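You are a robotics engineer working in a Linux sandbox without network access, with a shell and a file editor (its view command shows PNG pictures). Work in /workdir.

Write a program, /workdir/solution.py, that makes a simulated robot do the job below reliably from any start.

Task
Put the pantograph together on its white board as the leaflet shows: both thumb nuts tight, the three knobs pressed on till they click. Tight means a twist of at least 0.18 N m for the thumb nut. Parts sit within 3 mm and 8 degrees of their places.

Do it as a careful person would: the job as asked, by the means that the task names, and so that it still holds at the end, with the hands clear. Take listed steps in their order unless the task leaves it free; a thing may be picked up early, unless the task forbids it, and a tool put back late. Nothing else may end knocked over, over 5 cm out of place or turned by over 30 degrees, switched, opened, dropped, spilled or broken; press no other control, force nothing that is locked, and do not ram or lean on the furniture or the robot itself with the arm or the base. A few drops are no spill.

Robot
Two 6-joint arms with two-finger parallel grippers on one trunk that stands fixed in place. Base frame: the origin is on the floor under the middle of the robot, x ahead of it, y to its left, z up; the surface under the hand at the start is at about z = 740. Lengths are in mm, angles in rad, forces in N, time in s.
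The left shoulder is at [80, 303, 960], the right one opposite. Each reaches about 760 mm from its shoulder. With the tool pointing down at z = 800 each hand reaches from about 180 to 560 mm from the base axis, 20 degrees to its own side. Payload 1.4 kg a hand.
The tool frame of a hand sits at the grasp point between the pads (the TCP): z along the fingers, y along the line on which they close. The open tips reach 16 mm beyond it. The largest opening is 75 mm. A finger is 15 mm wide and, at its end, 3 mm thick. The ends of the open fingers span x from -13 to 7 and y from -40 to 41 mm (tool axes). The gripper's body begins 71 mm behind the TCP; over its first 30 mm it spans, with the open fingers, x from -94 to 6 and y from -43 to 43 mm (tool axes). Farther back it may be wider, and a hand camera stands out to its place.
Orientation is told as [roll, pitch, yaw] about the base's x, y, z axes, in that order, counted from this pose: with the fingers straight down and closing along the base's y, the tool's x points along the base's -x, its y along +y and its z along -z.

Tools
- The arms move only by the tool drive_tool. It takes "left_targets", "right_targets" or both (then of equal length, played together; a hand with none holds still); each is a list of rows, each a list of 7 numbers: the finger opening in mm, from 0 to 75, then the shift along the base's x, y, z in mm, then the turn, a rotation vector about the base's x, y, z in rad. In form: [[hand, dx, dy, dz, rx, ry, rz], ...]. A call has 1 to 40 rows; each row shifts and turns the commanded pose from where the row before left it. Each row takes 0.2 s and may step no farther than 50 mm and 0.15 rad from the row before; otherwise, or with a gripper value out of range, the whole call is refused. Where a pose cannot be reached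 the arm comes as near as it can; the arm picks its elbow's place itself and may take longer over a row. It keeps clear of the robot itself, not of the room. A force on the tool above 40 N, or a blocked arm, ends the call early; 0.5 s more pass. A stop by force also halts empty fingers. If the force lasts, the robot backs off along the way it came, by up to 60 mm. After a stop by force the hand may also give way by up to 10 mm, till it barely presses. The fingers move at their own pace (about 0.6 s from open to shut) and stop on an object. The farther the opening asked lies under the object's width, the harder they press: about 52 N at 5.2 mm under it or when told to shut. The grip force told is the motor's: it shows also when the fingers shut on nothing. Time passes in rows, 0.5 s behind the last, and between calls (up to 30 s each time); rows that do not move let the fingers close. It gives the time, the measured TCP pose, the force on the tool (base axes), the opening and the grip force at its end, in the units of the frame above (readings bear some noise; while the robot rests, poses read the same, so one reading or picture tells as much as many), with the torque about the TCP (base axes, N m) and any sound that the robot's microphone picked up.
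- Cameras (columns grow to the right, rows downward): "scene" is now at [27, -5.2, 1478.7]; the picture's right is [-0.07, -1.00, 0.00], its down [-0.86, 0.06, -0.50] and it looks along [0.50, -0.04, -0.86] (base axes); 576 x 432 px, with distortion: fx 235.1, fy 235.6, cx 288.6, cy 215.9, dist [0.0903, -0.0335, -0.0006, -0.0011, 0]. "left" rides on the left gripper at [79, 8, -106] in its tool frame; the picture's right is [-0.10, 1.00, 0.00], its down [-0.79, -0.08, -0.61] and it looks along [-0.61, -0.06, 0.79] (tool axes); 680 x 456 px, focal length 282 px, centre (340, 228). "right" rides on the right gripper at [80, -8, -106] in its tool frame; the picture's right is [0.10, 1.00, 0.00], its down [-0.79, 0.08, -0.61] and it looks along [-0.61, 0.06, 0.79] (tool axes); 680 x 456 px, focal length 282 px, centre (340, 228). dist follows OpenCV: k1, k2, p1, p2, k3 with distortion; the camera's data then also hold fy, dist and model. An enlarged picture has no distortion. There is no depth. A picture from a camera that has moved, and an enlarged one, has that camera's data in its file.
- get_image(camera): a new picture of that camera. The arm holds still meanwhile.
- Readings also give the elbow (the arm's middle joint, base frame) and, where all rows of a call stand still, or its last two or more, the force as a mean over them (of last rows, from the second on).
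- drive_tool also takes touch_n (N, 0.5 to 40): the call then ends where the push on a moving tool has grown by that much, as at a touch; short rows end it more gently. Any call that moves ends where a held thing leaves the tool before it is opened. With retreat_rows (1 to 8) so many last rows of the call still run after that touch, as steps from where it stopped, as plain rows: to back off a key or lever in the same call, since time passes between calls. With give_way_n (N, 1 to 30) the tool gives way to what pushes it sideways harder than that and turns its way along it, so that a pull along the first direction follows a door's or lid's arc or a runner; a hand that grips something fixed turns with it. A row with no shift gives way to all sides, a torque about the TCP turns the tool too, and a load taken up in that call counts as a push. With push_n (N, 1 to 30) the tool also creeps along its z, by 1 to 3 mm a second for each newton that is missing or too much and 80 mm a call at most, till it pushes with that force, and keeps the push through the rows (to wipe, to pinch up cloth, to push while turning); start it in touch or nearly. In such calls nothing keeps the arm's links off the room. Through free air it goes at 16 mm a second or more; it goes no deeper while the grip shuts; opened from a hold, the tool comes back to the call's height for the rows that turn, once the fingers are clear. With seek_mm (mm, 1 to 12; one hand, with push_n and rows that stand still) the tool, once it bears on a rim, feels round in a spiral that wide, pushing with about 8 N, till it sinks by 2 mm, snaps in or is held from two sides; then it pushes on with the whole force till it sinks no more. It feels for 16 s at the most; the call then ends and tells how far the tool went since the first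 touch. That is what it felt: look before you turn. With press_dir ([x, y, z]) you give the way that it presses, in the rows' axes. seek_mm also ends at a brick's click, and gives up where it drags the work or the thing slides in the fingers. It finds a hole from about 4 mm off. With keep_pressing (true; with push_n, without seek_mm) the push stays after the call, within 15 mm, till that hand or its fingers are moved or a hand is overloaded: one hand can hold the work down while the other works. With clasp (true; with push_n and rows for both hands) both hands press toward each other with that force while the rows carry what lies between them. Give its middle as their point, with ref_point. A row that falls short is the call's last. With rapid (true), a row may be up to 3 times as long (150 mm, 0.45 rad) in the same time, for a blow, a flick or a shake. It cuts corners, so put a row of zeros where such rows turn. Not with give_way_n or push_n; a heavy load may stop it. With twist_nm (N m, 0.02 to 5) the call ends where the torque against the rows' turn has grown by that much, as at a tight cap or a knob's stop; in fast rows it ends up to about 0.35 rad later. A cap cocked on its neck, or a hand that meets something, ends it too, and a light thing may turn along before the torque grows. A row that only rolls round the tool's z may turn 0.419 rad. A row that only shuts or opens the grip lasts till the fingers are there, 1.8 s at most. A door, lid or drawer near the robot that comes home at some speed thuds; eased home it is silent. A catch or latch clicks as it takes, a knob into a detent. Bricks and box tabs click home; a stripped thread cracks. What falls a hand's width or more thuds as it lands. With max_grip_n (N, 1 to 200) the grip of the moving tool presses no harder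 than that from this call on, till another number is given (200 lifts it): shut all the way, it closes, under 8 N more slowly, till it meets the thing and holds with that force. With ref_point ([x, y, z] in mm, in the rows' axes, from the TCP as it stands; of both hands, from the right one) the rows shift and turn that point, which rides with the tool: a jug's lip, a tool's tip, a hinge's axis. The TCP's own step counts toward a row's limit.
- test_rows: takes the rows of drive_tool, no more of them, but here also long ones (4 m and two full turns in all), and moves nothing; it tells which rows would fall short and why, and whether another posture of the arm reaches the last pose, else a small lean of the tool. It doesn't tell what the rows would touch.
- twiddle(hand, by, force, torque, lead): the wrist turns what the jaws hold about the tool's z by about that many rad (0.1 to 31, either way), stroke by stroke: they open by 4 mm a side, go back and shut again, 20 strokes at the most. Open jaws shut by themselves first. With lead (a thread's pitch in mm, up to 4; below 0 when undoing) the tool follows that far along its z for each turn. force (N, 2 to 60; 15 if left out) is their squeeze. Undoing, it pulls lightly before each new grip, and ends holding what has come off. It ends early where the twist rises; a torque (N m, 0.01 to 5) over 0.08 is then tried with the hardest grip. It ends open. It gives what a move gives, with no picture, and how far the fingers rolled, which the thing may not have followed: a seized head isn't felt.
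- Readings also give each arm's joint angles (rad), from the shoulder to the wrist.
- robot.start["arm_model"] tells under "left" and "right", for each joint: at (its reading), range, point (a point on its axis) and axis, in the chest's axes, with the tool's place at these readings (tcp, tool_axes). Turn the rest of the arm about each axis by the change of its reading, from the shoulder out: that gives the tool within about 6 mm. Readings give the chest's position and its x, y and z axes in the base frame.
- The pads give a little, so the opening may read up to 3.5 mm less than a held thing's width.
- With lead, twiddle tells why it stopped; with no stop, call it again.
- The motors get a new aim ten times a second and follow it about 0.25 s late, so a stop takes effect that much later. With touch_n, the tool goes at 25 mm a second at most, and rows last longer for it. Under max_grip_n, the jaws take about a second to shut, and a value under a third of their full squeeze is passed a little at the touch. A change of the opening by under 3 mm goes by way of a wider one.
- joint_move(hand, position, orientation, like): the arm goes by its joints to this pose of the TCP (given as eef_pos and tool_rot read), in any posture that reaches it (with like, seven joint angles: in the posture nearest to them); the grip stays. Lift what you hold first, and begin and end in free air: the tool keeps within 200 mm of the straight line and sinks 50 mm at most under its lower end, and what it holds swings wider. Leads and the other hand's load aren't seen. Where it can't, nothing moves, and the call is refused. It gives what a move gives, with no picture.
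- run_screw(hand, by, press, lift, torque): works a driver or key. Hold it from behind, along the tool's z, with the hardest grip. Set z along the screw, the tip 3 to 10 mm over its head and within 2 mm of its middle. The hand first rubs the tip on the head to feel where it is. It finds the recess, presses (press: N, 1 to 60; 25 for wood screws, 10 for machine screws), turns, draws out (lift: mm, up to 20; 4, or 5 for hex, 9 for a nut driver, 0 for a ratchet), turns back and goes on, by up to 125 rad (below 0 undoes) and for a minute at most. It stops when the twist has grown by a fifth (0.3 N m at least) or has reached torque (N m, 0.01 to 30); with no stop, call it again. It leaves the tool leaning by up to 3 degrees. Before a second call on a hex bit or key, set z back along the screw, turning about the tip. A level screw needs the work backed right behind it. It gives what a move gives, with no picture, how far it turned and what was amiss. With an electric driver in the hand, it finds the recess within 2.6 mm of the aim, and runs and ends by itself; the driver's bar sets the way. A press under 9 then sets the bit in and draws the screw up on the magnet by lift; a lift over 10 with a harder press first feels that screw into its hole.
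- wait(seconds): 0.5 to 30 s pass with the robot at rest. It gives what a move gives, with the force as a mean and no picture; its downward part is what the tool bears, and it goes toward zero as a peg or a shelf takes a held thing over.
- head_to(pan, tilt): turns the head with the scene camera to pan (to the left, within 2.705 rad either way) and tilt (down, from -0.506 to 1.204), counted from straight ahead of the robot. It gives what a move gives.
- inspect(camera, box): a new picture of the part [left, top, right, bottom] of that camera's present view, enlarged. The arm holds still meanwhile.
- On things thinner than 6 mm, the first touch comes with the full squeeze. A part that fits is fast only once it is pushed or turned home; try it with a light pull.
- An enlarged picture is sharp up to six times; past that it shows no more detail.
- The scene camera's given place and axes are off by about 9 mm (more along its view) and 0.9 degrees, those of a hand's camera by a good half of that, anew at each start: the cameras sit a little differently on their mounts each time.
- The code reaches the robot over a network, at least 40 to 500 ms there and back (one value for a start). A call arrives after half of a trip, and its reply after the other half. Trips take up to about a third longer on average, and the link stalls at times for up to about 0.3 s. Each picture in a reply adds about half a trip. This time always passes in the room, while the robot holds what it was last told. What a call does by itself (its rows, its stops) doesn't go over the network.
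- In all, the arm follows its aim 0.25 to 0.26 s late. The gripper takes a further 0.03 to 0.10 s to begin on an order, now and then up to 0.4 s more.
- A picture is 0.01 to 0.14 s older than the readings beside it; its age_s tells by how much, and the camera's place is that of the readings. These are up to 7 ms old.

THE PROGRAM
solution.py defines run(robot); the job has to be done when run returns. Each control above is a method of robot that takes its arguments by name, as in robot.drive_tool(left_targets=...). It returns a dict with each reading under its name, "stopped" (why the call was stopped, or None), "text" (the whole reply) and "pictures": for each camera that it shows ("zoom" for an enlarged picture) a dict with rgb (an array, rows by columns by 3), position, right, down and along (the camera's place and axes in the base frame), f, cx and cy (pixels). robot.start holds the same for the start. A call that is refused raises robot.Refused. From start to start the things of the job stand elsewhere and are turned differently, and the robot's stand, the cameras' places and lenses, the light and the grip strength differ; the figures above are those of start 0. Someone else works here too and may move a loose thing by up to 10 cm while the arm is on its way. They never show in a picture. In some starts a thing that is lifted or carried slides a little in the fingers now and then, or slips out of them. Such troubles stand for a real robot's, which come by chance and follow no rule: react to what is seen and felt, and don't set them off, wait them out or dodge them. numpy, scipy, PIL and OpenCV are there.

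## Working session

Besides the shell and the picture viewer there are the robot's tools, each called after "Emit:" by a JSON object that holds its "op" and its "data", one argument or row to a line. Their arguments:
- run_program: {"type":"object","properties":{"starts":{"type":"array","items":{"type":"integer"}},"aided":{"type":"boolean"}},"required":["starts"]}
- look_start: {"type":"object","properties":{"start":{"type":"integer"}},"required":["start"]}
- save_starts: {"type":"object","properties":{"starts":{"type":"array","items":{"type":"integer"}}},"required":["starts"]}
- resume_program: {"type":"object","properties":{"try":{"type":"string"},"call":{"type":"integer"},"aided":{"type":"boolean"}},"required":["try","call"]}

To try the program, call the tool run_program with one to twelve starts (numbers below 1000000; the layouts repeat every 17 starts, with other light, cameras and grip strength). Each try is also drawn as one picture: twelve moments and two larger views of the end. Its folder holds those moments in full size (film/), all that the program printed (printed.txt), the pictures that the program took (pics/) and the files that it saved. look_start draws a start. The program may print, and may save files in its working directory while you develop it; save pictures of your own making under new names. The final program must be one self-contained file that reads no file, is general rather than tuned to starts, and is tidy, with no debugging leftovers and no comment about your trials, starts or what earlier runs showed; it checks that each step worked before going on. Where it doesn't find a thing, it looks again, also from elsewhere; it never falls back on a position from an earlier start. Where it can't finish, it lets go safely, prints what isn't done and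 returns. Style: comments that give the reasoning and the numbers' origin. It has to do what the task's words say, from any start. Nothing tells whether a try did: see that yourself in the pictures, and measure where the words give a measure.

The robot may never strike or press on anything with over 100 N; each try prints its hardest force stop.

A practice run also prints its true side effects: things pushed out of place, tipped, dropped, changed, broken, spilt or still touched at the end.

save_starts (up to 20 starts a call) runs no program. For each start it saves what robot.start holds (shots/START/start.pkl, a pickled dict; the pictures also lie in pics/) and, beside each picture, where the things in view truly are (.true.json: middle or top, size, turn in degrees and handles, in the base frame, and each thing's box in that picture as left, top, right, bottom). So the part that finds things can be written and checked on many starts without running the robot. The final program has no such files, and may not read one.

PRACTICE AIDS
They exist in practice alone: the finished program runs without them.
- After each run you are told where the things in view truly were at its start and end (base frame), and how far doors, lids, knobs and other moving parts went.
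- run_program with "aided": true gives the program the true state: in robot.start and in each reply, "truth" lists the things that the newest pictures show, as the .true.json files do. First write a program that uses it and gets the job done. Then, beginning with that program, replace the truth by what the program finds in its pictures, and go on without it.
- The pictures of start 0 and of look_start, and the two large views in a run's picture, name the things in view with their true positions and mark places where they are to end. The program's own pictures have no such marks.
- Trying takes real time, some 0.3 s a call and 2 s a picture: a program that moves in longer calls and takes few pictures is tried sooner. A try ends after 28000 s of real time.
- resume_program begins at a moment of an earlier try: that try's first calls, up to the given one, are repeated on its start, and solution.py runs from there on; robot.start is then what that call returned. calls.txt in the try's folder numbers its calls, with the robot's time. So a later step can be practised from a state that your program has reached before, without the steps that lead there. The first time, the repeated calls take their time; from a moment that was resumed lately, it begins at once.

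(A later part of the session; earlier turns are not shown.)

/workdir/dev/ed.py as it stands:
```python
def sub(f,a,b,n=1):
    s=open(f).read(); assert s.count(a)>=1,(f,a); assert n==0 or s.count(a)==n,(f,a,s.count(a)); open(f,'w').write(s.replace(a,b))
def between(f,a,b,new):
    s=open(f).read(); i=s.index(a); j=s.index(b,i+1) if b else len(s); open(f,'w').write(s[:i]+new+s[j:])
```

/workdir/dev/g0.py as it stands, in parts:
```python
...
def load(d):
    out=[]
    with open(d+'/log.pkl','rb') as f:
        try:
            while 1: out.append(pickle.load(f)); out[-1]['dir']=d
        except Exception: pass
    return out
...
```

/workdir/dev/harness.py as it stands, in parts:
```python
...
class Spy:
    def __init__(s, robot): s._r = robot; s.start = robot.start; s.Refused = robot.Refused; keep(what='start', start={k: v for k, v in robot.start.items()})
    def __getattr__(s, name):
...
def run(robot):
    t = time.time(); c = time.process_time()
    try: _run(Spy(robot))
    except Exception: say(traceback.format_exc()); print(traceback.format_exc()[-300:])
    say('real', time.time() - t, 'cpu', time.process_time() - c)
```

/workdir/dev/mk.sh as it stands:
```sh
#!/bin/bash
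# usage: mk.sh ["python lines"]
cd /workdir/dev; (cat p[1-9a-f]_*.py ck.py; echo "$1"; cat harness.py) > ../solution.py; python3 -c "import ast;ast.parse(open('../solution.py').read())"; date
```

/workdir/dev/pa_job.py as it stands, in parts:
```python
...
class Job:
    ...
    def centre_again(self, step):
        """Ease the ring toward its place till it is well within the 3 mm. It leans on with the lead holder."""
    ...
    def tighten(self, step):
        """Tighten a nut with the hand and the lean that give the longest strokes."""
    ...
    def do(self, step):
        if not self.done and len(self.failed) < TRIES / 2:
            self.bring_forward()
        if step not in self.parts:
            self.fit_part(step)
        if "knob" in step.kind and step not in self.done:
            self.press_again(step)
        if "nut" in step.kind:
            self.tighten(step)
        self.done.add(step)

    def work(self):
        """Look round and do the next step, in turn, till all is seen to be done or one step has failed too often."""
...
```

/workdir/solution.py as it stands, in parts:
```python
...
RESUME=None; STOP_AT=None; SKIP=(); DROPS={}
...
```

Emit:
{"op": "run_program", "data": {
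  "starts": [124,126,128,130,132,135,111,131],
  "aided": true
}}

```text
start 124: the program ran to its end; ended at 1787 s after 1101 calls; force stops 0; side effects: none; picture: runs/028_start124/film.png
truly, at the start (base frame, mm): threaded foot middle [355.0, -338.0, 765.0], turned -62.0 degrees; threaded foot middle [527.0, -433.0, 765.0], turned -166.0 degrees; pivot foot middle [680.0, -234.0, 765.0], turned -5.0 degrees; pivot foot middle [442.0, -297.0, 765.0], turned 150.0 degrees; long bar middle [506.0, 344.0, 756.0], turned 26.0 degrees; short bar middle [484.0, 391.0, 756.0], turned 26.0 degrees; long bar middle [461.0, 438.0, 756.0], turned 26.0 degrees; short bar middle [439.0, 485.0, 756.0], turned 26.0 degrees; lead holder middle [623.0, -367.0, 782.0], turned -64.0 degrees; ring weight middle [411.0, -232.0, 745.0], turned 131.0 degrees; thumb nut middle [469.0, -415.0, 748.0], turned 115.0 degrees; thumb nut middle [305.0, -206.0, 748.0], turned 161.0 degrees; pivot knob middle [305.0, -377.0, 749.0], turned -144.0 degrees; pivot knob middle [541.0, -195.0, 749.0], turned -33.0 degrees; anchor knob middle [398.0, -293.0, 749.0], turned -179.0 degrees; bar rest middle [472.0, 414.0, 746.0], turned -64.0 degrees
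truly, at the end (base frame, mm): threaded foot middle [453.0, 118.0, 779.0], turned -3.0 degrees; pivot foot middle [548.0, 40.0, 779.0], turned 0.0 degrees; pivot foot middle [359.0, 40.0, 779.0], turned 180.0 degrees; long bar middle [453.0, 118.0, 779.0], turned -39.0 degrees; short bar middle [406.0, 1.0, 778.0], turned -40.0 degrees; long bar middle [453.0, -38.0, 787.0], turned 40.0 degrees; short bar middle [406.0, 79.0, 788.0], turned 39.0 degrees; ring weight middle [358.0, -116.0, 817.0], turned 154.0 degrees; thumb nut middle [453.0, -38.0, 800.0], turned 131.0 degrees; thumb nut middle [453.0, 118.0, 800.0], turned 170.0 degrees; pivot knob middle [305.0, -377.0, 749.0], turned -144.0 degrees; pivot knob middle [547.0, -194.0, 749.0], turned -32.0 degrees; anchor knob middle [398.0, -293.0, 749.0], turned -179.0 degrees; brass collar middle [367.0, 720.0, 744.0], turned 63.0 degrees; bar rest middle [472.0, 415.0, 746.0], turned -64.0 degrees; top handle middle [477.0, 710.0, 773.0], turned 90.0 degrees
The pantograph is put together.

start 126: the program ran to its end; ended at 1677 s after 1064 calls; force stops 0; side effects: none; picture: runs/028_start126/film.png
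truly, at the start (base frame, mm): threaded foot middle [528.0, -73.0, 765.0], turned 18.0 degrees; threaded foot middle [229.0, -279.0, 765.0], turned 154.0 degrees; pivot foot middle [500.0, -257.0, 765.0], turned -134.0 degrees; pivot foot middle [343.0, -326.0, 765.0], turned 73.0 degrees; long bar middle [350.0, 411.0, 756.0], turned -11.0 degrees; short bar middle [359.0, 462.0, 756.0], turned -11.0 degrees; long bar middle [369.0, 513.0, 756.0], turned -11.0 degrees; short bar middle [379.0, 564.0, 756.0], turned -11.0 degrees; lead holder middle [422.0, -268.0, 782.0], turned -104.0 degrees; ring weight middle [343.0, -91.0, 745.0], turned -156.0 degrees; thumb nut middle [528.0, -23.0, 748.0], turned -130.0 degrees; thumb nut middle [236.0, -114.0, 748.0], turned -145.0 degrees; pivot knob middle [331.0, -172.0, 749.0], turned 42.0 degrees; pivot knob middle [577.0, -44.0, 749.0], turned 34.0 degrees; anchor knob middle [420.0, -162.0, 749.0], turned -112.0 degrees; pantograph board middle [347.0, 140.0, 767.0], turned -90.0 degrees
truly, at the end (base frame, mm): threaded foot middle [353.0, 218.0, 779.0], turned -3.0 degrees; pivot foot middle [258.0, 140.0, 779.0], turned 180.0 degrees; long bar middle [353.0, 217.0, 779.0], turned -39.0 degrees; short bar middle [306.0, 101.0, 778.0], turned -39.0 degrees; long bar middle [353.0, 63.0, 787.0], turned 40.0 degrees; short bar middle [305.0, 179.0, 788.0], turned 39.0 degrees; lead holder middle [259.0, -15.0, 789.0], turned -133.0 degrees; ring weight middle [259.0, -16.0, 817.0], turned -175.0 degrees; thumb nut middle [353.0, 218.0, 800.0], turned -161.0 degrees; thumb nut middle [353.0, 62.0, 800.0], turned -116.0 degrees; pivot knob middle [331.0, -172.0, 749.0], turned 42.0 degrees; pivot knob middle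 [577.0, -44.0, 749.0], turned 34.0 degrees; anchor knob middle [420.0, -162.0, 749.0], turned -112.0 degrees; bar rest middle [364.0, 487.0, 746.0], turned -101.0 degrees; holder block middle [423.0, -267.0, 762.0], turned -105.0 degrees; pantograph board middle [347.0, 140.0, 767.0], turned -90.0 degrees
Trouble: the long bar has slipped out of the fingers.
The pantograph is put together.

start 128: the program ran to its end; ended at 1490 s after 972 calls; force stops 0; side effects: none; picture: runs/028_start128/film.png
truly, at the start (base frame, mm): threaded foot middle [297.0, -447.0, 765.0], turned 175.0 degrees; threaded foot middle [309.0, -251.0, 765.0], turned 49.0 degrees; pivot foot middle [357.0, -445.0, 765.0], turned -103.0 degrees; pivot foot middle [199.0, -239.0, 765.0], turned -4.0 degrees; long bar middle [323.0, 262.0, 756.0], turned -19.0 degrees; short bar middle [340.0, 311.0, 756.0], turned -19.0 degrees; long bar middle [357.0, 360.0, 756.0], turned -19.0 degrees; short bar middle [374.0, 410.0, 756.0], turned -19.0 degrees; lead holder middle [325.0, -341.0, 782.0], turned -89.0 degrees; ring weight middle [402.0, -378.0, 745.0], turned 31.0 degrees; thumb nut middle [598.0, -238.0, 748.0], turned 134.0 degrees; thumb nut middle [489.0, -366.0, 748.0], turned -47.0 degrees; pivot knob middle [403.0, -267.0, 749.0], turned -105.0 degrees; pivot knob middle [205.0, -354.0, 749.0], turned 12.0 degrees; anchor knob middle [516.0, -189.0, 749.0], turned 76.0 degrees; holder block middle [325.0, -341.0, 762.0], turned -89.0 degrees
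truly, at the end (base frame, mm): threaded foot middle [353.0, -88.0, 779.0], turned -92.0 degrees; pivot foot middle [259.0, -10.0, 779.0], turned 0.0 degrees; long bar middle [353.0, 68.0, 779.0], turned -39.0 degrees; short bar middle [306.0, -49.0, 778.0], turned -39.0 degrees; long bar middle [353.0, -87.0, 787.0], turned -140.0 degrees; short bar middle [306.0, 29.0, 788.0], turned 39.0 degrees; lead holder middle [259.0, -165.0, 789.0], turned -31.0 degrees; ring weight middle [259.0, -167.0, 817.0], turned 86.0 degrees; thumb nut middle [353.0, 67.0, 800.0], turned 134.0 degrees; thumb nut middle [353.0, -88.0, 800.0], turned -37.0 degrees; pivot knob middle [403.0, -267.0, 749.0], turned -105.0 degrees; pivot knob middle [205.0, -354.0, 749.0], turned 12.0 degrees; anchor knob middle [516.0, -189.0, 749.0], turned 76.0 degrees; brass collar middle [267.0, 670.0, 744.0], turned 63.0 degrees; top handle middle [377.0, 660.0, 773.0], turned 90.0 degrees; holder block middle [325.0, -341.0, 762.0], turned -89.0 degrees
The pantograph is put together.

start 130: the program ran to its end; ended at 1891 s after 1053 calls; force stops 0; side effects: none; picture: runs/028_start130/film.png
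truly, at the start (base frame, mm): threaded foot middle [529.0, -334.0, 765.0], turned 88.0 degrees; threaded foot middle [188.0, -237.0, 765.0], turned -99.0 degrees; pivot foot middle [279.0, -290.0, 765.0], turned 109.0 degrees; pivot foot middle [283.0, -353.0, 765.0], turned -109.0 degrees; long bar middle [375.0, 385.0, 756.0], turned 14.0 degrees; short bar middle [362.0, 436.0, 756.0], turned 14.0 degrees; long bar middle [350.0, 487.0, 756.0], turned 14.0 degrees; short bar middle [338.0, 537.0, 756.0], turned 14.0 degrees; lead holder middle [403.0, -230.0, 782.0], turned -114.0 degrees; ring weight middle [523.0, -113.0, 745.0], turned -136.0 degrees; thumb nut middle [345.0, -156.0, 748.0], turned -37.0 degrees; thumb nut middle [473.0, -316.0, 748.0], turned 85.0 degrees; pivot knob middle [405.0, -168.0, 749.0], turned 179.0 degrees; pivot knob middle [534.0, -263.0, 749.0], turned -45.0 degrees; anchor knob middle [420.0, -300.0, 749.0], turned 85.0 degrees; holder block middle [403.0, -230.0, 762.0], turned -114.0 degrees
truly, at the end (base frame, mm): threaded foot middle [353.0, 168.0, 779.0], turned -3.0 degrees; pivot foot middle [447.0, 90.0, 779.0], turned 90.0 degrees; long bar middle [353.0, 167.0, 779.0], turned -39.0 degrees; short bar middle [306.0, 52.0, 778.0], turned -39.0 degrees; long bar middle [353.0, 13.0, 787.0], turned 39.0 degrees; short bar middle [305.0, 129.0, 788.0], turned 39.0 degrees; ring weight middle [258.0, -66.0, 817.0], turned -114.0 degrees; thumb nut middle [353.0, 168.0, 800.0], turned -34.0 degrees; thumb nut middle [353.0, 12.0, 800.0], turned 98.0 degrees; pivot knob middle [405.0, -168.0, 749.0], turned 179.0 degrees; pivot knob middle [534.0, -263.0, 749.0], turned -45.0 degrees; anchor knob middle [420.0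, -300.0, 749.0], turned 85.0 degrees; bar rest middle [356.0, 461.0, 746.0], turned -76.0 degrees; brass collar middle [267.0, 770.0, 744.0], turned 63.0 degrees; top handle middle [377.0, 760.0, 773.0], turned 90.0 degrees; holder block middle [403.0, -230.0, 762.0], turned -114.0 degrees
The pantograph is put together.

start 132: the program ran to its end; ended at 1668 s after 926 calls; force stops 0; side effects: none; picture: runs/028_start132/film.png
truly, at the start (base frame, mm): threaded foot middle [345.0, -332.0, 765.0], turned -10.0 degrees; threaded foot middle [569.0, -324.0, 765.0], turned 62.0 degrees; pivot foot middle [306.0, -233.0, 765.0], turned -138.0 degrees; pivot foot middle [260.0, -240.0, 765.0], turned 80.0 degrees; long bar middle [396.0, 332.0, 756.0], turned 5.0 degrees; short bar middle [391.0, 384.0, 756.0], turned 5.0 degrees; long bar middle [387.0, 436.0, 756.0], turned 5.0 degrees; short bar middle [382.0, 487.0, 756.0], turned 5.0 degrees; lead holder middle [441.0, -281.0, 782.0], turned -62.0 degrees; ring weight middle [498.0, -423.0, 745.0], turned -100.0 degrees; thumb nut middle [645.0, -318.0, 748.0], turned 155.0 degrees; thumb nut middle [255.0, -409.0, 748.0], turned -132.0 degrees; pivot knob middle [512.0, -260.0, 749.0], turned -130.0 degrees; pivot knob middle [386.0, -240.0, 749.0], turned 1.0 degrees; anchor knob middle [254.0, -309.0, 749.0], turned -165.0 degrees; holder block middle [441.0, -281.0, 762.0], turned -62.0 degrees
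truly, at the end (base frame, mm): threaded foot middle [403.0, 118.0, 779.0], turned 87.0 degrees; pivot foot middle [497.0, 40.0, 779.0], turned 180.0 degrees; pivot foot middle [309.0, 41.0, 779.0], turned 90.0 degrees; long bar middle [403.0, 117.0, 779.0], turned -39.0 degrees; short bar middle [356.0, 1.0, 778.0], turned -39.0 degrees; long bar middle [403.0, -37.0, 787.0], turned 39.0 degrees; short bar middle [356.0, 79.0, 788.0], turned 39.0 degrees; ring weight middle [308.0, -115.0, 817.0], turned -49.0 degrees; thumb nut middle [403.0, 118.0, 800.0], turned 174.0 degrees; thumb nut middle [403.0, -38.0, 800.0], turned -59.0 degrees; pivot knob middle [512.0, -260.0, 749.0], turned -130.0 degrees; pivot knob middle [386.0, -240.0, 749.0], turned 1.0 degrees; anchor knob middle [254.0, -309.0, 749.0], turned -165.0 degrees; bar rest middle [389.0, 410.0, 746.0], turned -85.0 degrees; brass collar middle [317.0, 720.0, 744.0], turned 63.0 degrees; top handle middle [427.0, 710.0, 773.0], turned 90.0 degrees
The pantograph is put together.

start 135: the program ran to its end; ended at 2351 s after 1275 calls; force stops 0; side effects: none; picture: runs/028_start135/film.png
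truly, at the start (base frame, mm): threaded foot middle [366.0, -342.0, 765.0], turned 41.0 degrees; threaded foot middle [318.0, -216.0, 765.0], turned 126.0 degrees; pivot foot middle [508.0, -273.0, 765.0], turned 132.0 degrees; pivot foot middle [380.0, -287.0, 765.0], turned -12.0 degrees; long bar middle [468.0, 383.0, 756.0], turned 28.0 degrees; short bar middle [444.0, 429.0, 756.0], turned 28.0 degrees; long bar middle [420.0, 475.0, 756.0], turned 28.0 degrees; short bar middle [395.0, 521.0, 756.0], turned 28.0 degrees; lead holder middle [437.0, -328.0, 782.0], turned -76.0 degrees; ring weight middle [674.0, -101.0, 745.0], turned -45.0 degrees; thumb nut middle [742.0, -251.0, 748.0], turned 170.0 degrees; thumb nut middle [420.0, -231.0, 748.0], turned 13.0 degrees; pivot knob middle [437.0, -144.0, 749.0], turned 75.0 degrees; pivot knob middle [317.0, -283.0, 749.0], turned -4.0 degrees; anchor knob middle [532.0, -193.0, 749.0], turned -161.0 degrees; bar rest middle [432.0, 452.0, 746.0], turned -62.0 degrees
truly, at the end (base frame, mm): threaded foot middle [453.0, 12.0, 779.0], turned 88.0 degrees; pivot foot middle [359.0, 90.0, 779.0], turned 0.0 degrees; long bar middle [453.0, 168.0, 779.0], turned -39.0 degrees; short bar middle [406.0, 51.0, 778.0], turned -39.0 degrees; long bar middle [454.0, 12.0, 787.0], turned 40.0 degrees; short bar middle [406.0, 129.0, 788.0], turned 39.0 degrees; lead holder middle [360.0, -66.0, 789.0], turned 51.0 degrees; ring weight middle [360.0, -66.0, 817.0], turned -36.0 degrees; thumb nut middle [453.0, 12.0, 800.0], turned 180.0 degrees; thumb nut middle [453.0, 168.0, 800.0], turned 42.0 degrees; pivot knob middle [437.0, -144.0, 749.0], turned 75.0 degrees; pivot knob middle [317.0, -283.0, 749.0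], turned -4.0 degrees; anchor knob middle [532.0, -193.0, 749.0], turned -161.0 degrees; bar rest middle [432.0, 452.0, 746.0], turned -62.0 degrees; brass collar middle [367.0, 770.0, 744.0], turned 63.0 degrees; holder block middle [435.0, -329.0, 762.0], turned -76.0 degrees
Trouble: the thumb nut has slipped out of the fingers.
Trouble: the way is out of the right arm's reach.
Trouble: the way is out of the right arm's reach.
Trouble: the way is out of the right arm's reach.
Trouble: the way is out of the right arm's reach.
The pantograph is put together.

start 111: the program ran to its end; ended at 1960 s after 1139 calls; force stops 0; side effects: none; picture: runs/028_start111/film.png
truly, at the start (base frame, mm): threaded foot middle [297.0, -447.0, 765.0], turned 175.0 degrees; threaded foot middle [309.0, -251.0, 765.0], turned 49.0 degrees; pivot foot middle [357.0, -445.0, 765.0], turned -103.0 degrees; pivot foot middle [199.0, -239.0, 765.0], turned -4.0 degrees; long bar middle [323.0, 262.0, 756.0], turned -19.0 degrees; short bar middle [340.0, 311.0, 756.0], turned -19.0 degrees; long bar middle [357.0, 360.0, 756.0], turned -19.0 degrees; short bar middle [374.0, 410.0, 756.0], turned -19.0 degrees; lead holder middle [325.0, -341.0, 782.0], turned -89.0 degrees; ring weight middle [402.0, -378.0, 745.0], turned 31.0 degrees; thumb nut middle [598.0, -238.0, 748.0], turned 134.0 degrees; thumb nut middle [489.0, -366.0, 748.0], turned -47.0 degrees; pivot knob middle [403.0, -267.0, 749.0], turned -105.0 degrees; pivot knob middle [205.0, -354.0, 749.0], turned 12.0 degrees; anchor knob middle [516.0, -189.0, 749.0], turned 76.0 degrees; pantograph board middle [347.0, -10.0, 767.0], turned -90.0 degrees
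truly, at the end (base frame, mm): threaded foot middle [353.0, -88.0, 779.0], turned -92.0 degrees; pivot foot middle [259.0, -10.0, 779.0], turned 0.0 degrees; long bar middle [353.0, 68.0, 779.0], turned -39.0 degrees; short bar middle [305.0, -49.0, 778.0], turned -39.0 degrees; long bar middle [353.0, -87.0, 787.0], turned -140.0 degrees; short bar middle [306.0, 29.0, 788.0], turned 39.0 degrees; lead holder middle [260.0, -165.0, 789.0], turned -12.0 degrees; ring weight middle [259.0, -166.0, 817.0], turned 76.0 degrees; thumb nut middle [353.0, 68.0, 800.0], turned 132.0 degrees; thumb nut middle [353.0, -88.0, 800.0], turned -38.0 degrees; pivot knob middle [403.0, -267.0, 749.0], turned -105.0 degrees; pivot knob middle [205.0, -354.0, 749.0], turned 12.0 degrees; anchor knob middle [516.0, -189.0, 749.0], turned 76.0 degrees; brass collar middle [267.0, 670.0, 744.0], turned 63.0 degrees; top handle middle [377.0, 660.0, 773.0], turned 90.0 degrees; bar rest middle [348.0, 336.0, 746.0], turned -109.0 degrees
The pantograph is put together.

start 131: the program ran to its end; ended at 1687 s after 1010 calls; force stops 0; side effects: none; picture: runs/028_start131/film.png
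truly, at the start (base frame, mm): threaded foot middle [322.0, -232.0, 765.0], turned -176.0 degrees; threaded foot middle [404.0, -215.0, 765.0], turned -87.0 degrees; pivot foot middle [503.0, -212.0, 765.0], turned -124.0 degrees; pivot foot middle [407.0, -259.0, 765.0], turned -105.0 degrees; long bar middle [335.0, 313.0, 756.0], turned -21.0 degrees; short bar middle [354.0, 361.0, 756.0], turned -21.0 degrees; long bar middle [372.0, 410.0, 756.0], turned -21.0 degrees; short bar middle [390.0, 459.0, 756.0], turned -21.0 degrees; lead holder middle [412.0, -351.0, 782.0], turned -120.0 degrees; ring weight middle [422.0, -417.0, 745.0], turned 100.0 degrees; thumb nut middle [227.0, -409.0, 748.0], turned 41.0 degrees; thumb nut middle [348.0, -406.0, 748.0], turned 70.0 degrees; pivot knob middle [281.0, -235.0, 749.0], turned -59.0 degrees; pivot knob middle [204.0, -252.0, 749.0], turned -124.0 degrees; anchor knob middle [242.0, -349.0, 749.0], turned -41.0 degrees; bar rest middle [363.0, 386.0, 746.0], turned -111.0 degrees
truly, at the end (base frame, mm): threaded foot middle [353.0, 118.0, 779.0], turned -93.0 degrees; pivot foot middle [447.0, 39.0, 779.0], turned -90.0 degrees; pivot foot middle [259.0, 41.0, 779.0], turned 0.0 degrees; long bar middle [353.0, 117.0, 779.0], turned -40.0 degrees; short bar middle [306.0, 1.0, 778.0], turned -39.0 degrees; long bar middle [353.0, -37.0, 787.0], turned -141.0 degrees; short bar middle [305.0, 79.0, 788.0], turned 39.0 degrees; ring weight middle [260.0, -114.0, 817.0], turned 177.0 degrees; thumb nut middle [353.0, -38.0, 800.0], turned 96.0 degrees; thumb nut middle [353.0, 118.0, 800.0], turned 106.0 degrees; pivot knob middle [281.0, -235.0, 749.0], turned -59.0 degrees; pivot knob middle [204.0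, -252.0, 749.0], turned -124.0 degrees; anchor knob middle [242.0, -349.0, 749.0], turned -41.0 degrees; brass collar middle [267.0, 720.0, 744.0], turned 63.0 degrees; top handle middle [377.0, 710.0, 773.0], turned 90.0 degrees; bar rest middle [363.0, 386.0, 746.0], turned -111.0 degrees
Trouble: the thumb nut is not where it was.
The pantograph is put together.
```

```bash
cd /workdir/dev; python3 - <<'E'
from ed import *
sub('pa_job.py','''            self.tighten(step)
        self.done.add(step)''','''            self.tighten(step)
        if step.kind == "ring weight":
            self.centre_again(step)
        self.done.add(step)''')
E
grep -h "PLAN lead\|PLAN thumb\|TROUBLE\|SHORT\|LAY" ../runs/028_start135/log.txt | sed 's/  */ /g' | cut -c1-170; ls ../runs/028_*/state14*; grep -c SHORT ../runs/02[1258]_*/log.txt | grep -v ":0"
```

```text
[439 671s] PLAN thumb nut right [ -27. -321.5 -6. ] [-105. -80. 0.] 16.0 (1.2, 0.22, 0) [0.2 0.2] [2. 0.1] [1.7 0. ]
[453 700s] TROUBLE the thumb nut has slipped out of the fingers
[473 740s] PLAN thumb nut right [ -37.7 -275.4 -5.9] [-105. -80. 0.] 16.0 (1.2, 0.22, 0) [0.2 0.2] [ 2. -0.] [1.7 0. ]
[496 781s] PLAN thumb nut left [-103.4 -79. 8. ] [ 6.4 77.8 38. ] 16.0 (0.0, 0.22, 0) [0.2 0.2] [1.7 0.1] [ 1.6 -0. ]
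[649 1074s] PLAN thumb nut right [ 296.4 -342. -6.2] [ 6. -160. 0.] 16.0 (2.1, 0.9, 0) [0.9 0.9] [0.9 0.1] [ 2.3 -0.1]
[674 1126s] PLAN thumb nut right [ 10.4 -158.2 8. ] [ 6.4 -77.8 38. ] 16.0 (0.0, 0.22, 0) [0.2 0.2] [1.5 0.1] [1.1 0. ]
[873 1462s] LAY lead holder [ 24.3 -269.2 0. ] [-0.8 -0.6 0. ]
[873 1462s] PLAN lead holder right [ -10. -419.2 27.8] [ 53.8 -249.4 -6. ] 16.0 (2.1, -0.98, 0) [-1. 0.6] [ 1.2 -0.7] [ 2.2 -0.3]
[905 1525s] LAY lead holder [-104.5 -103.5 0. ] [-1. 0.2 0. ]
[905 1525s] PLAN lead holder right [ 26.9 -266.5 -6. ] [ -69.9 -111.3 8. ] 16.0 (0.3, -1.42, 0) [0.2 0.2] [ 1.6 -0.3] [1.7 1.1]
[944 1613s] PLAN lead holder right [-106.5 -103.5 8.2] [ -88. -155.6 0. ] 16.0 (4.2, 0.86, 0) [-0.7 0.9] [ 2.1 -1.7] [ 2.6 -0.1]
[956 1639s] SHORT row 6 (row 6: the arm would meet the robot's body; short by 4.0 mm and 0.017 rad)
[956 1639s] TROUBLE the way is out of the right arm's reach
[980 1714s] PLAN lead holder right [-106.5 -103.7 8. ] [ -88. -155.6 0. ] 16.0 (4.5, 0.82, 0) [-0.8 0.8] [ 2.1 -1.7] [ 2.6 -0.1]
[991 1734s] SHORT row 2 (row 2: the arm would meet the robot's body; short by 5.0 mm and 0.0 rad)
[991 1734s] TROUBLE the way is out of the right arm's reach
[1024 1814s] PLAN lead holder left [-106.6 -103.6 8. ] [-69.5 80. 8. ] 16.0 (5.2, -1.42, 0) [0.1 0.2] [1.6 0.6] [2.2 0.4]
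[1053 1876s] PLAN lead holder right [-108.2 80.1 8. ] [ -88. -155.6 0. ] 16.0 (3.9, 0.82, 0) [-0.8 0.8] [ 1.3 -1.8] [ 2.6 -0.1]
[1056 1892s] SHORT row 5 (row 5: the arm would meet the robot's body; short by 9.0 mm and 0.017 rad)
[1056 1892s] TROUBLE the way is out of the right arm's reach
[1084 1985s] PLAN lead holder right [-107.9 81.6 8. ] [ -88. -155.6 0. ] 16.0 (4.5, 0.82, 0) [-0.7 0.8] [ 1.3 -1.8] [ 2.6 -0.1]
[1087 2006s] SHORT row 5 (row 5: the arm would meet the robot's body; short by 8.0 mm and 0.017 rad)
[1087 2006s] TROUBLE the way is out of the right arm's reach
[1112 2087s] PLAN lead holder left [-108.4 81.4 8. ] [ 6. 124.5 8. ] 16.0 (5.8, -1.42, 0) [0.1 0.2] [2.2 0.4] [ 1.7 -1.4]
[1141 2144s] PLAN lead holder left [ 5.4 160.7 8. ] [ -88. -155.6 0. ] 16.0 (4.3, 0.94, 0) [-0.6 0.9] [1.6 1.2] [2.2 0. ]
../runs/028_start111/state14_1094.pkl
../runs/028_start124/state14_1058.pkl
../runs/028_start126/state14_1023.pkl
../runs/028_start128/state14_928.pkl
../runs/028_start130/state14_1012.pkl
../runs/028_start131/state14_963.pkl
../runs/028_start132/state14_867.pkl
../runs/028_start135/state14_1199.pkl
../runs/025_start130/log.txt:1
../runs/025_start135/log.txt:7
../runs/028_start135/log.txt:4
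```

```bash
cd /workdir/dev; ./mk.sh "RESUME='/workdir/runs/028_start131/state14_963.pkl'; SKIP=(10,11,12); CENTRED=0.2"
```

```text
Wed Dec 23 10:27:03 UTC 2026
```

Emit:
{"op": "resume_program", "data": {
  "try": "028_start131",
  "call": 963,
  "aided": true
}}

```text
start 131: the program ran to its end; ended at 1624 s after 0 calls; force stops 0; side effects: none; picture: runs/029_start131/film.png
truly, at the start (base frame, mm): threaded foot middle [322.0, -232.0, 765.0], turned -176.0 degrees; threaded foot middle [404.0, -215.0, 765.0], turned -87.0 degrees; pivot foot middle [503.0, -212.0, 765.0], turned -124.0 degrees; pivot foot middle [407.0, -259.0, 765.0], turned -105.0 degrees; long bar middle [335.0, 313.0, 756.0], turned -21.0 degrees; short bar middle [354.0, 361.0, 756.0], turned -21.0 degrees; long bar middle [372.0, 410.0, 756.0], turned -21.0 degrees; short bar middle [390.0, 459.0, 756.0], turned -21.0 degrees; lead holder middle [412.0, -351.0, 782.0], turned -120.0 degrees; ring weight middle [422.0, -417.0, 745.0], turned 100.0 degrees; thumb nut middle [227.0, -409.0, 748.0], turned 41.0 degrees; thumb nut middle [348.0, -406.0, 748.0], turned 70.0 degrees; pivot knob middle [281.0, -235.0, 749.0], turned -59.0 degrees; pivot knob middle [204.0, -252.0, 749.0], turned -124.0 degrees; anchor knob middle [242.0, -349.0, 749.0], turned -41.0 degrees; bar rest middle [363.0, 386.0, 746.0], turned -111.0 degrees
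truly, at the end (base frame, mm): pivot foot middle [447.0, 39.0, 779.0], turned -90.0 degrees; pivot foot middle [259.0, 41.0, 779.0], turned 0.0 degrees; long bar middle [353.0, 117.0, 779.0], turned -40.0 degrees; short bar middle [306.0, 1.0, 778.0], turned -39.0 degrees; long bar middle [353.0, -37.0, 787.0], turned -141.0 degrees; short bar middle [305.0, 79.0, 788.0], turned 39.0 degrees; lead holder middle [259.0, -114.0, 789.0], turned 43.0 degrees; ring weight middle [422.0, -417.0, 745.0], turned 100.0 degrees; thumb nut middle [353.0, -38.0, 800.0], turned 96.0 degrees; thumb nut middle [353.0, 118.0, 800.0], turned 106.0 degrees; pivot knob middle [281.0, -235.0, 749.0], turned -59.0 degrees; pivot knob middle [204.0, -252.0, 749.0], turned -124.0 degrees; anchor knob middle [242.0, -349.0, 749.0], turned -41.0 degrees; brass collar middle [267.0, 720.0, 744.0], turned 63.0 degrees; top handle middle [377.0, 710.0, 773.0], turned 90.0 degrees; bar rest middle [363.0, 386.0, 746.0], turned -111.0 degrees
^^^^^^^^^
  File "solution.py", line 899, in __init__
    self.mount = self.told_mount = inv(self.chain.forward(self.q)[0]) @ told_camera(robot.start["pictures"][side])
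                                                                                    ~~~~~~~~~~~~~~~~~~~~~~~^^^^^^
KeyError: 'left'
```

```bash
cd /workdir/dev; ./mk.sh "RESUME='/workdir/runs/025_start128/state14_1333.pkl'; CENTRED=0.2"
```

```text
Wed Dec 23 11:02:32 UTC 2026
```

Emit:
{"op": "resume_program", "data": {
  "try": "025_start128",
  "call": 1333,
  "aided": true
}}

```text
start 128: the program ran to its end; ended at 2251 s after 0 calls; force stops 0; side effects: none; picture: runs/030_start128/film.png
truly, at the start (base frame, mm): threaded foot middle [297.0, -447.0, 765.0], turned 175.0 degrees; threaded foot middle [309.0, -251.0, 765.0], turned 49.0 degrees; pivot foot middle [357.0, -445.0, 765.0], turned -103.0 degrees; pivot foot middle [199.0, -239.0, 765.0], turned -4.0 degrees; long bar middle [323.0, 262.0, 756.0], turned -19.0 degrees; short bar middle [340.0, 311.0, 756.0], turned -19.0 degrees; long bar middle [357.0, 360.0, 756.0], turned -19.0 degrees; short bar middle [374.0, 410.0, 756.0], turned -19.0 degrees; lead holder middle [325.0, -341.0, 782.0], turned -89.0 degrees; ring weight middle [402.0, -378.0, 745.0], turned 31.0 degrees; thumb nut middle [598.0, -238.0, 748.0], turned 134.0 degrees; thumb nut middle [489.0, -366.0, 748.0], turned -47.0 degrees; pivot knob middle [403.0, -267.0, 749.0], turned -105.0 degrees; pivot knob middle [205.0, -354.0, 749.0], turned 12.0 degrees; anchor knob middle [516.0, -189.0, 749.0], turned 76.0 degrees; holder block middle [325.0, -341.0, 762.0], turned -89.0 degrees
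truly, at the end (base frame, mm): long bar middle [353.0, 67.0, 779.0], turned -39.0 degrees; short bar middle [306.0, -48.0, 778.0], turned -39.0 degrees; long bar middle [353.0, -87.0, 787.0], turned -141.0 degrees; short bar middle [306.0, 29.0, 788.0], turned 39.0 degrees; lead holder middle [258.0, -163.0, 789.0], turned -56.0 degrees; ring weight middle [402.0, -378.0, 745.0], turned 31.0 degrees; thumb nut middle [353.0, 68.0, 800.0], turned -138.0 degrees; thumb nut middle [353.0, -88.0, 800.0], turned -38.0 degrees; pivot knob middle [447.0, -11.0, 801.0], turned -79.0 degrees; pivot knob middle [259.0, -10.0, 801.0], turned 62.0 degrees; anchor knob middle [259.0, 145.0, 792.0], turned 126.0 degrees; brass collar middle [267.0, 670.0, 744.0], turned 63.0 degrees; top handle middle [377.0, 660.0, 773.0], turned 90.0 degrees; holder block middle [327.0, -343.0, 762.0], turned -89.0 degrees; short spacer middle [317.0, 750.0, 744.0], turned -73.0 degrees; bar rest middle [349.0, 336.0, 746.0], turned -109.0 degrees
^^^^^^^^^
  File "solution.py", line 899, in __init__
    self.mount = self.told_mount = inv(self.chain.forward(self.q)[0]) @ told_camera(robot.start["pictures"][side])
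                                                                                    ~~~~~~~~~~~~~~~~~~~~~~~^^^^^^
KeyError: 'left'
```

```bash
cd /workdir/dev; for f in ../runs/029*/log.txt ../runs/030*/log.txt; do grep -v "] *st \|aside\|confirm" $f | sed 's/  */ /g' | cut -c1-130 | tail -32; echo; done
```

```text
[0 0s] Traceback (most recent call last):
 File "solution.py", line 2060, in run
 try: _run(Spy(robot))
 ~~~~^^^^^^^^^^^^
 File "solution.py", line 1960, in run
 job = Job(robot)
 File "solution.py", line 1725, in __init__
 self.hands = [Worker(robot, side, self.things) for side in ("left", "right")]
 ~~~~~~^^^^^^^^^^^^^^^^^^^^^^^^^^
 File "solution.py", line 899, in __init__
 self.mount = self.told_mount = inv(self.chain.forward(self.q)[0]) @ told_camera(robot.start["pictures"][side])
 ~~~~~~~~~~~~~~~~~~~~~~~^^^^^^
KeyError: 'left'

[0 0s] real 0.019706010818481445 cpu 0.0071050630000000226

[0 0s] Traceback (most recent call last):
 File "solution.py", line 2060, in run
 try: _run(Spy(robot))
 ~~~~^^^^^^^^^^^^
 File "solution.py", line 1960, in run
 job = Job(robot)
 File "solution.py", line 1725, in __init__
 self.hands = [Worker(robot, side, self.things) for side in ("left", "right")]
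 ~~~~~~^^^^^^^^^^^^^^^^^^^^^^^^^^
 File "solution.py", line 899, in __init__
 self.mount = self.told_mount = inv(self.chain.forward(self.q)[0]) @ told_camera(robot.start["pictures"][side])
 ~~~~~~~~~~~~~~~~~~~~~~~^^^^^^
KeyError: 'left'

[0 0s] real 0.015663623809814453 cpu 0.005769271000000131
```

```bash
cd /workdir/dev; python3 - <<'E'
from ed import *
sub('harness.py',"s.start = robot.start; s.Refused","s.start = pickle.load(open(RESUME,'rb'))['start'] if RESUME else robot.start; s.Refused")
E
./mk.sh "RESUME='/workdir/runs/025_start128/state14_1333.pkl'; CENTRED=0.2"; cd /tmp; python3 - <<'E'
import sys; sys.path.insert(0,'/workdir')
import solution
class R:
    start={}; Refused=KeyError
solution.run(R())
E
```

```text
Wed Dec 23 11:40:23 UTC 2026
py", line 890, in enlarge
    reply = robot.inspect(camera=name, box=np.r_[middle - half, middle + half].round().astype(int).tolist())
            ^^^^^^^^^^^^^
  File "/workdir/solution.py", line 2029, in __getattr__
    f = getattr(s._r, name)
AttributeError: 'R' object has no attribute 'inspect'
```

Emit:
{"op": "resume_program", "data": {
  "try": "025_start128",
  "call": 1333,
  "aided": true
}}

```text
start 128: the program ran to its end; ended at 2398 s after 116 calls; force stops 0; side effects: none; picture: runs/031_start128/film.png
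truly, at the start (base frame, mm): threaded foot middle [297.0, -447.0, 765.0], turned 175.0 degrees; threaded foot middle [309.0, -251.0, 765.0], turned 49.0 degrees; pivot foot middle [357.0, -445.0, 765.0], turned -103.0 degrees; pivot foot middle [199.0, -239.0, 765.0], turned -4.0 degrees; long bar middle [323.0, 262.0, 756.0], turned -19.0 degrees; short bar middle [340.0, 311.0, 756.0], turned -19.0 degrees; long bar middle [357.0, 360.0, 756.0], turned -19.0 degrees; short bar middle [374.0, 410.0, 756.0], turned -19.0 degrees; lead holder middle [325.0, -341.0, 782.0], turned -89.0 degrees; ring weight middle [402.0, -378.0, 745.0], turned 31.0 degrees; thumb nut middle [598.0, -238.0, 748.0], turned 134.0 degrees; thumb nut middle [489.0, -366.0, 748.0], turned -47.0 degrees; pivot knob middle [403.0, -267.0, 749.0], turned -105.0 degrees; pivot knob middle [205.0, -354.0, 749.0], turned 12.0 degrees; anchor knob middle [516.0, -189.0, 749.0], turned 76.0 degrees; holder block middle [325.0, -341.0, 762.0], turned -89.0 degrees
truly, at the end (base frame, mm): long bar middle [353.0, 67.0, 779.0], turned -39.0 degrees; short bar middle [306.0, -48.0, 778.0], turned -39.0 degrees; long bar middle [353.0, -87.0, 787.0], turned -141.0 degrees; short bar middle [306.0, 29.0, 788.0], turned 39.0 degrees; ring weight middle [258.0, -164.0, 817.0], turned 71.0 degrees; thumb nut middle [353.0, 68.0, 800.0], turned -138.0 degrees; thumb nut middle [353.0, -88.0, 800.0], turned -38.0 degrees; pivot knob middle [447.0, -10.0, 801.0], turned -79.0 degrees; pivot knob middle [259.0, -10.0, 801.0], turned 62.0 degrees; anchor knob middle [259.0, 145.0, 792.0], turned 126.0 degrees; brass collar middle [267.0, 670.0, 744.0], turned 63.0 degrees; top handle middle [377.0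, 660.0, 773.0], turned 90.0 degrees; holder block middle [327.0, -343.0, 762.0], turned -89.0 degrees; short spacer middle [317.0, 750.0, 744.0], turned -73.0 degrees; bar rest middle [349.0, 336.0, 746.0], turned -109.0 degrees; dot pattern ring middle [427.0, 760.0, 746.0], turned -22.0 degrees
The pantograph is put together.
```

```bash
cd /workdir/dev; for f in ../runs/031*/log.txt; do grep -v "aside\|confirm" $f | sed 's/  */ /g' | cut -c1-110 | tail -75; echo; done
```

```text
[1339 0s] STATE 14
[1339 0s] PLAN ring weight right [ 55.3 -368.9 -9.1] [ -88. -155.6 58. ] 16.0 (1.6, 0.22, 0) [0.2 0.2] [ 2. -0
[1342 2259s] sight ring weight 0.95 468 [-3.7 -1.5 -1.6] 0.02
[1345 2264s] sight ring weight 0.97 468 [0.2 0.8 0.6] -0.06
[1346 2267s] st [ 2.3 -0.6 8.8] [ 1.4 16.9 -3.8 2.6 6.9 4.5] 15
[1347 2268s] st [ 1.2 -0.5 2.9] [ 2.4 12.2 -1.8 1.8 8.6 5.6] 15
[1348 2269s] st [0.2 0.5 1. ] [ 0.2 15.9 -2.8 -5. 7.9 3.4] 15
[1349 2270s] st [-0.2 0.5 0.1] [-0.6 18.3 -4.3 -5.6 8.9 -5.3] 15
[1349 2270s] at grasp [-0.2 0.5 0.1] [ 6.2 -9.7 0.5]
[1355 2280s] measure [0.93] 349 [-0.1 -0.1 -0.1 11.5 -0.5 -0.7] 24.2
[1355 2280s] seat lead 0.81 343 [-0.9 2.9 0. ]
[1358 2285s] measure [0.94] 347 [-0. 0.1 0. -3.9 -0.7 0.3] 24.2
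[1358 2285s] seat lead 0.82 334 [-0.7 3. -0.1]
[1360 2287s] align [3.9 2.7 2. ]
[1361 2288s] st [ 4.2 3.1 21.1] [ 1.3 11.6 -1.1 -5.3 1.7 2.6] 10
[1362 2289s] st [ 2.4 2.1 17.8] [-1.3 12.5 -0.8 5.2 -0.3 -5.4] 10
[1363 2290s] st [ 0.7 0.2 13.5] [ 1.5 6.6 1.3 4.6 7.1 -5.9] 10
[1364 2291s] st [-1.4 -1.4 10. ] [-0.9 9.2 0.2 5.3 2.3 -6.8] 10
[1365 2293s] st [ 0.2 -0.1 6.5] [ 0.6 9.4 0.1 -3.5 -3.1 -6.4] 10
[1366 2294s] st [-0.5 0.3 3.4] [-3.2 11.1 0.1 -5.9 -3.7 -3. ] 10
[1367 2295s] st [1.3 1. 0.9] [-1.9 12.5 1. -2. 6. 4.1] 11
[1368 2296s] st [ 1.2 0.2 -0.2] [-0. 17.4 2. -2.1 5.3 -6.4] 11
[1369 2297s] st [ 0.9 0.9 -0.2] [-3. 19.1 7.5 -7.7 -7.1 -8.3] 11
[1370 2297s] st [ 0.6 1.2 -0.3] [-4.5 25.4 7.3 -7.2 -7. -7.8] 11
[1370 2297s] sits (0, 0) [ 0.6 1.2 -0.3] [-14.4 23.6 2.6]
[1371 2299s] st [0.4 1.5 0.8] [ -2.2 -10.6 7.8 9.1 12. -8.4] 11
[1372 2300s] align [4.8 2.5]
[1372 2300s] centred [1.2 0.3 1.7]
[1377 2304s] check ring weight 0.96 425 [ -0.7 3.2 -0.5 -19.6 -6. 0. ]
[1377 2304s] PLAN ring weight right [ -88.8 -152.4 62.6] [ -88. -155.6 58. ] 16.0 (3.2, 0.22, 0) [0.2 0.2] [ 2
[1380 2310s] sight ring weight 0.89 430 [ 0.3 -0.4 0.8] 0.09
[1383 2314s] sight ring weight 0.93 430 [-0.3 -0.2 0.4] -0.0
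[1384 2317s] st [ 0.9 0.3 10.5] [-0.9 11.4 0.9 -3.7 -7.8 -2.9] 10
[1385 2318s] st [-1.2 -0.4 2.9] [-1.1 5.3 2.2 -7.6 -5.5 4.1] 10
[1386 2319s] st [0.8 0. 1.1] [ 0. 14.4 0.8 -6.2 3.2 5. ] 10
[1387 2320s] st [ 0. 0.9 -0.7] [-2.6 12.4 1.6 -3. -3.7 4.6] 11
[1387 2320s] at grasp [ 0. 0.9 -0.7] [2.4 2.7 1.8]
[1390 2326s] st [-0.8 0.9 1.2] [ 0.4 -5.8 -0.8 5.1 8.8 6.9] 10
[1394 2329s] align [7.5 6.2 7. 3.8]
[1394 2329s] centred [0.4 0.2 1.7]
[1399 2334s] check ring weight 0.88 434 [-0.6 1.1 -0.4 13.9 6.7 0. ]
[1399 2334s] PLAN ring weight right [ -88.6 -154.6 62.6] [ -88. -155.6 58. ] 16.0 (3.2, 0.22, 0) [0.2 0.2] [ 2
[1402 2339s] sight ring weight 0.88 437 [-0.2 -0.4 0.4] 0.08
[1405 2344s] sight ring weight 0.92 437 [-0.3 0.2 0.3] -0.01
[1406 2346s] st [-0.3 -0.5 9.1] [ 0.1 8.7 1. -8.3 4.1 6. ] 10
[1407 2347s] st [0.5 0.2 4.5] [-0.3 9.9 1.9 -8.1 4.4 6. ] 10
[1408 2348s] st [-1.2 -0.2 1. ] [ -2.9 7.9 2.2 -11.8 3.3 2.1] 10
[1409 2350s] st [ 0. -0.6 -0.3] [ 1.3 8.6 2.4 -13.4 6.8 2.3] 10
[1409 2350s] at grasp [ 0. -0.6 -0.3] [-3.4 2.1 -4.6]
[1412 2354s] st [-1.7 0.1 0.1] [ -0.5 -12.3 0.6 1.2 10.2 8.2] 10
[1413 2355s] st [-0.4 0.2 1.7] [ -2.3 -10.5 -0.8 -3.4 8.5 3. ] 10
[1416 2358s] align [4. 2.9 2.9 1.3]
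[1416 2358s] centred [ 0.1 -0.3 1.9]
[1421 2362s] check ring weight 0.92 437 [-0.3 0.3 -0.6 13.5 6.1 0. ]
[1421 2362s] PLAN ring weight right [ -88.4 -155.4 62.5] [ -88. -155.6 58. ] 16.0 (3.2, 0.22, 0) [0.2 0.2] [ 2
[1424 2368s] sight ring weight 0.9 442 [ 0.1 -0.6 0.7] 0.05
[1427 2373s] sight ring weight 0.94 438 [-0.2 -0.1 0.3] 0.04
[1428 2375s] st [-1.2 -1.4 8.5] [ -1.7 5.3 1.1 -11.5 -11.4 -13.9] 10
[1429 2377s] st [1.4 1.1 5. ] [ -5. 11.5 1.9 -7.3 -15.9 -17.4] 10
[1430 2378s] st [0.5 0.5 1.3] [-0.8 9.1 0.9 -2. -7.2 -5.9] 10
[1431 2379s] st [-0.5 -0.2 -0.1] [-2.1 8.9 1.6 -4.2 3.5 8.3] 10
[1431 2379s] at grasp [-0.5 -0.2 -0.1] [-3.3 1.7 4.7]
[1434 2384s] st [-0.3 1. 1.3] [-2.3 -6.7 -1. 0.2 4.2 1.3] 10
[1437 2387s] align [5.2 2.5 6.4 1.5]
[1437 2387s] centred [ 0. -0.4 1.6]
[1442 2392s] check ring weight 0.94 431 [-0.5 1.5 -0.6 6. 2.5 0. ]
[1449 2397s] real 209.066073179245 cpu 6.589732994
```

```bash
cd /workdir/dev; python3 mkfinal.py; cp final.py ../solution.py; mkdir -p v24; cp p[0-9a]_*.py final.py v24/; sed -n 1,60p ../solution.py; grep -n "say(\|dbg\|pickle\|open(\|#D" ../solution.py; awk 'length>125' ../solution.py | wc -l
```

```text
never read: {'_'}
1937 lines
"""Put the pantograph together on its white board, in the order of the leaflet.

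The arms are soft and their readings are degrees off, while the parts fit to a millimetre. So all
is done by sight: the outlines of known shapes (board, fingers, parts) are fitted to the pictures.
The board serves as the target on which each arm is calibrated, and as the frame of all places:
origin in the middle of its top, x away from the robot, y to the left, z up. Lengths are in mm.
"""
import copy
from contextlib import suppress
from itertools import islice, takewhile
from operator import attrgetter, itemgetter

import cv2
import numpy as np
from scipy.spatial import ConvexHull
from scipy.spatial.distance import cdist
from scipy.spatial.transform import Rotation

cv2.setNumThreads(1)
inv = np.linalg.inv
norm = np.linalg.norm


class Trouble(Exception):
    """A step did not work; the message says what was seen or felt."""


# ---------------------------------------------------------------------------------------------
# Poses (4 x 4 matrices)
# ---------------------------------------------------------------------------------------------

DOWN = np.diag([-1.0, 1.0, -1.0])       # the tool's axes with the fingers straight down


def rot(vector):
    return cv2.Rodrigues(np.asarray(vector, float))[0]


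def rotvec(R):
    return Rotation.from_matrix(R).as_rotvec()


def from_axes(*axes):
    """The rotation nearest to three rounded axes."""
    return Rotation.from_matrix(np.transpose(axes)).as_matrix()


def pose(p=(0, 0, 0), R=None):
    T = np.eye(4)
    T[:3, 3] = p
    if R is not None:
        T[:3, :3] = R
    return T


def upright(p, yaw=0.0):
    return pose(p, rot([0, 0, yaw]))


def apply(T, points):
0
```

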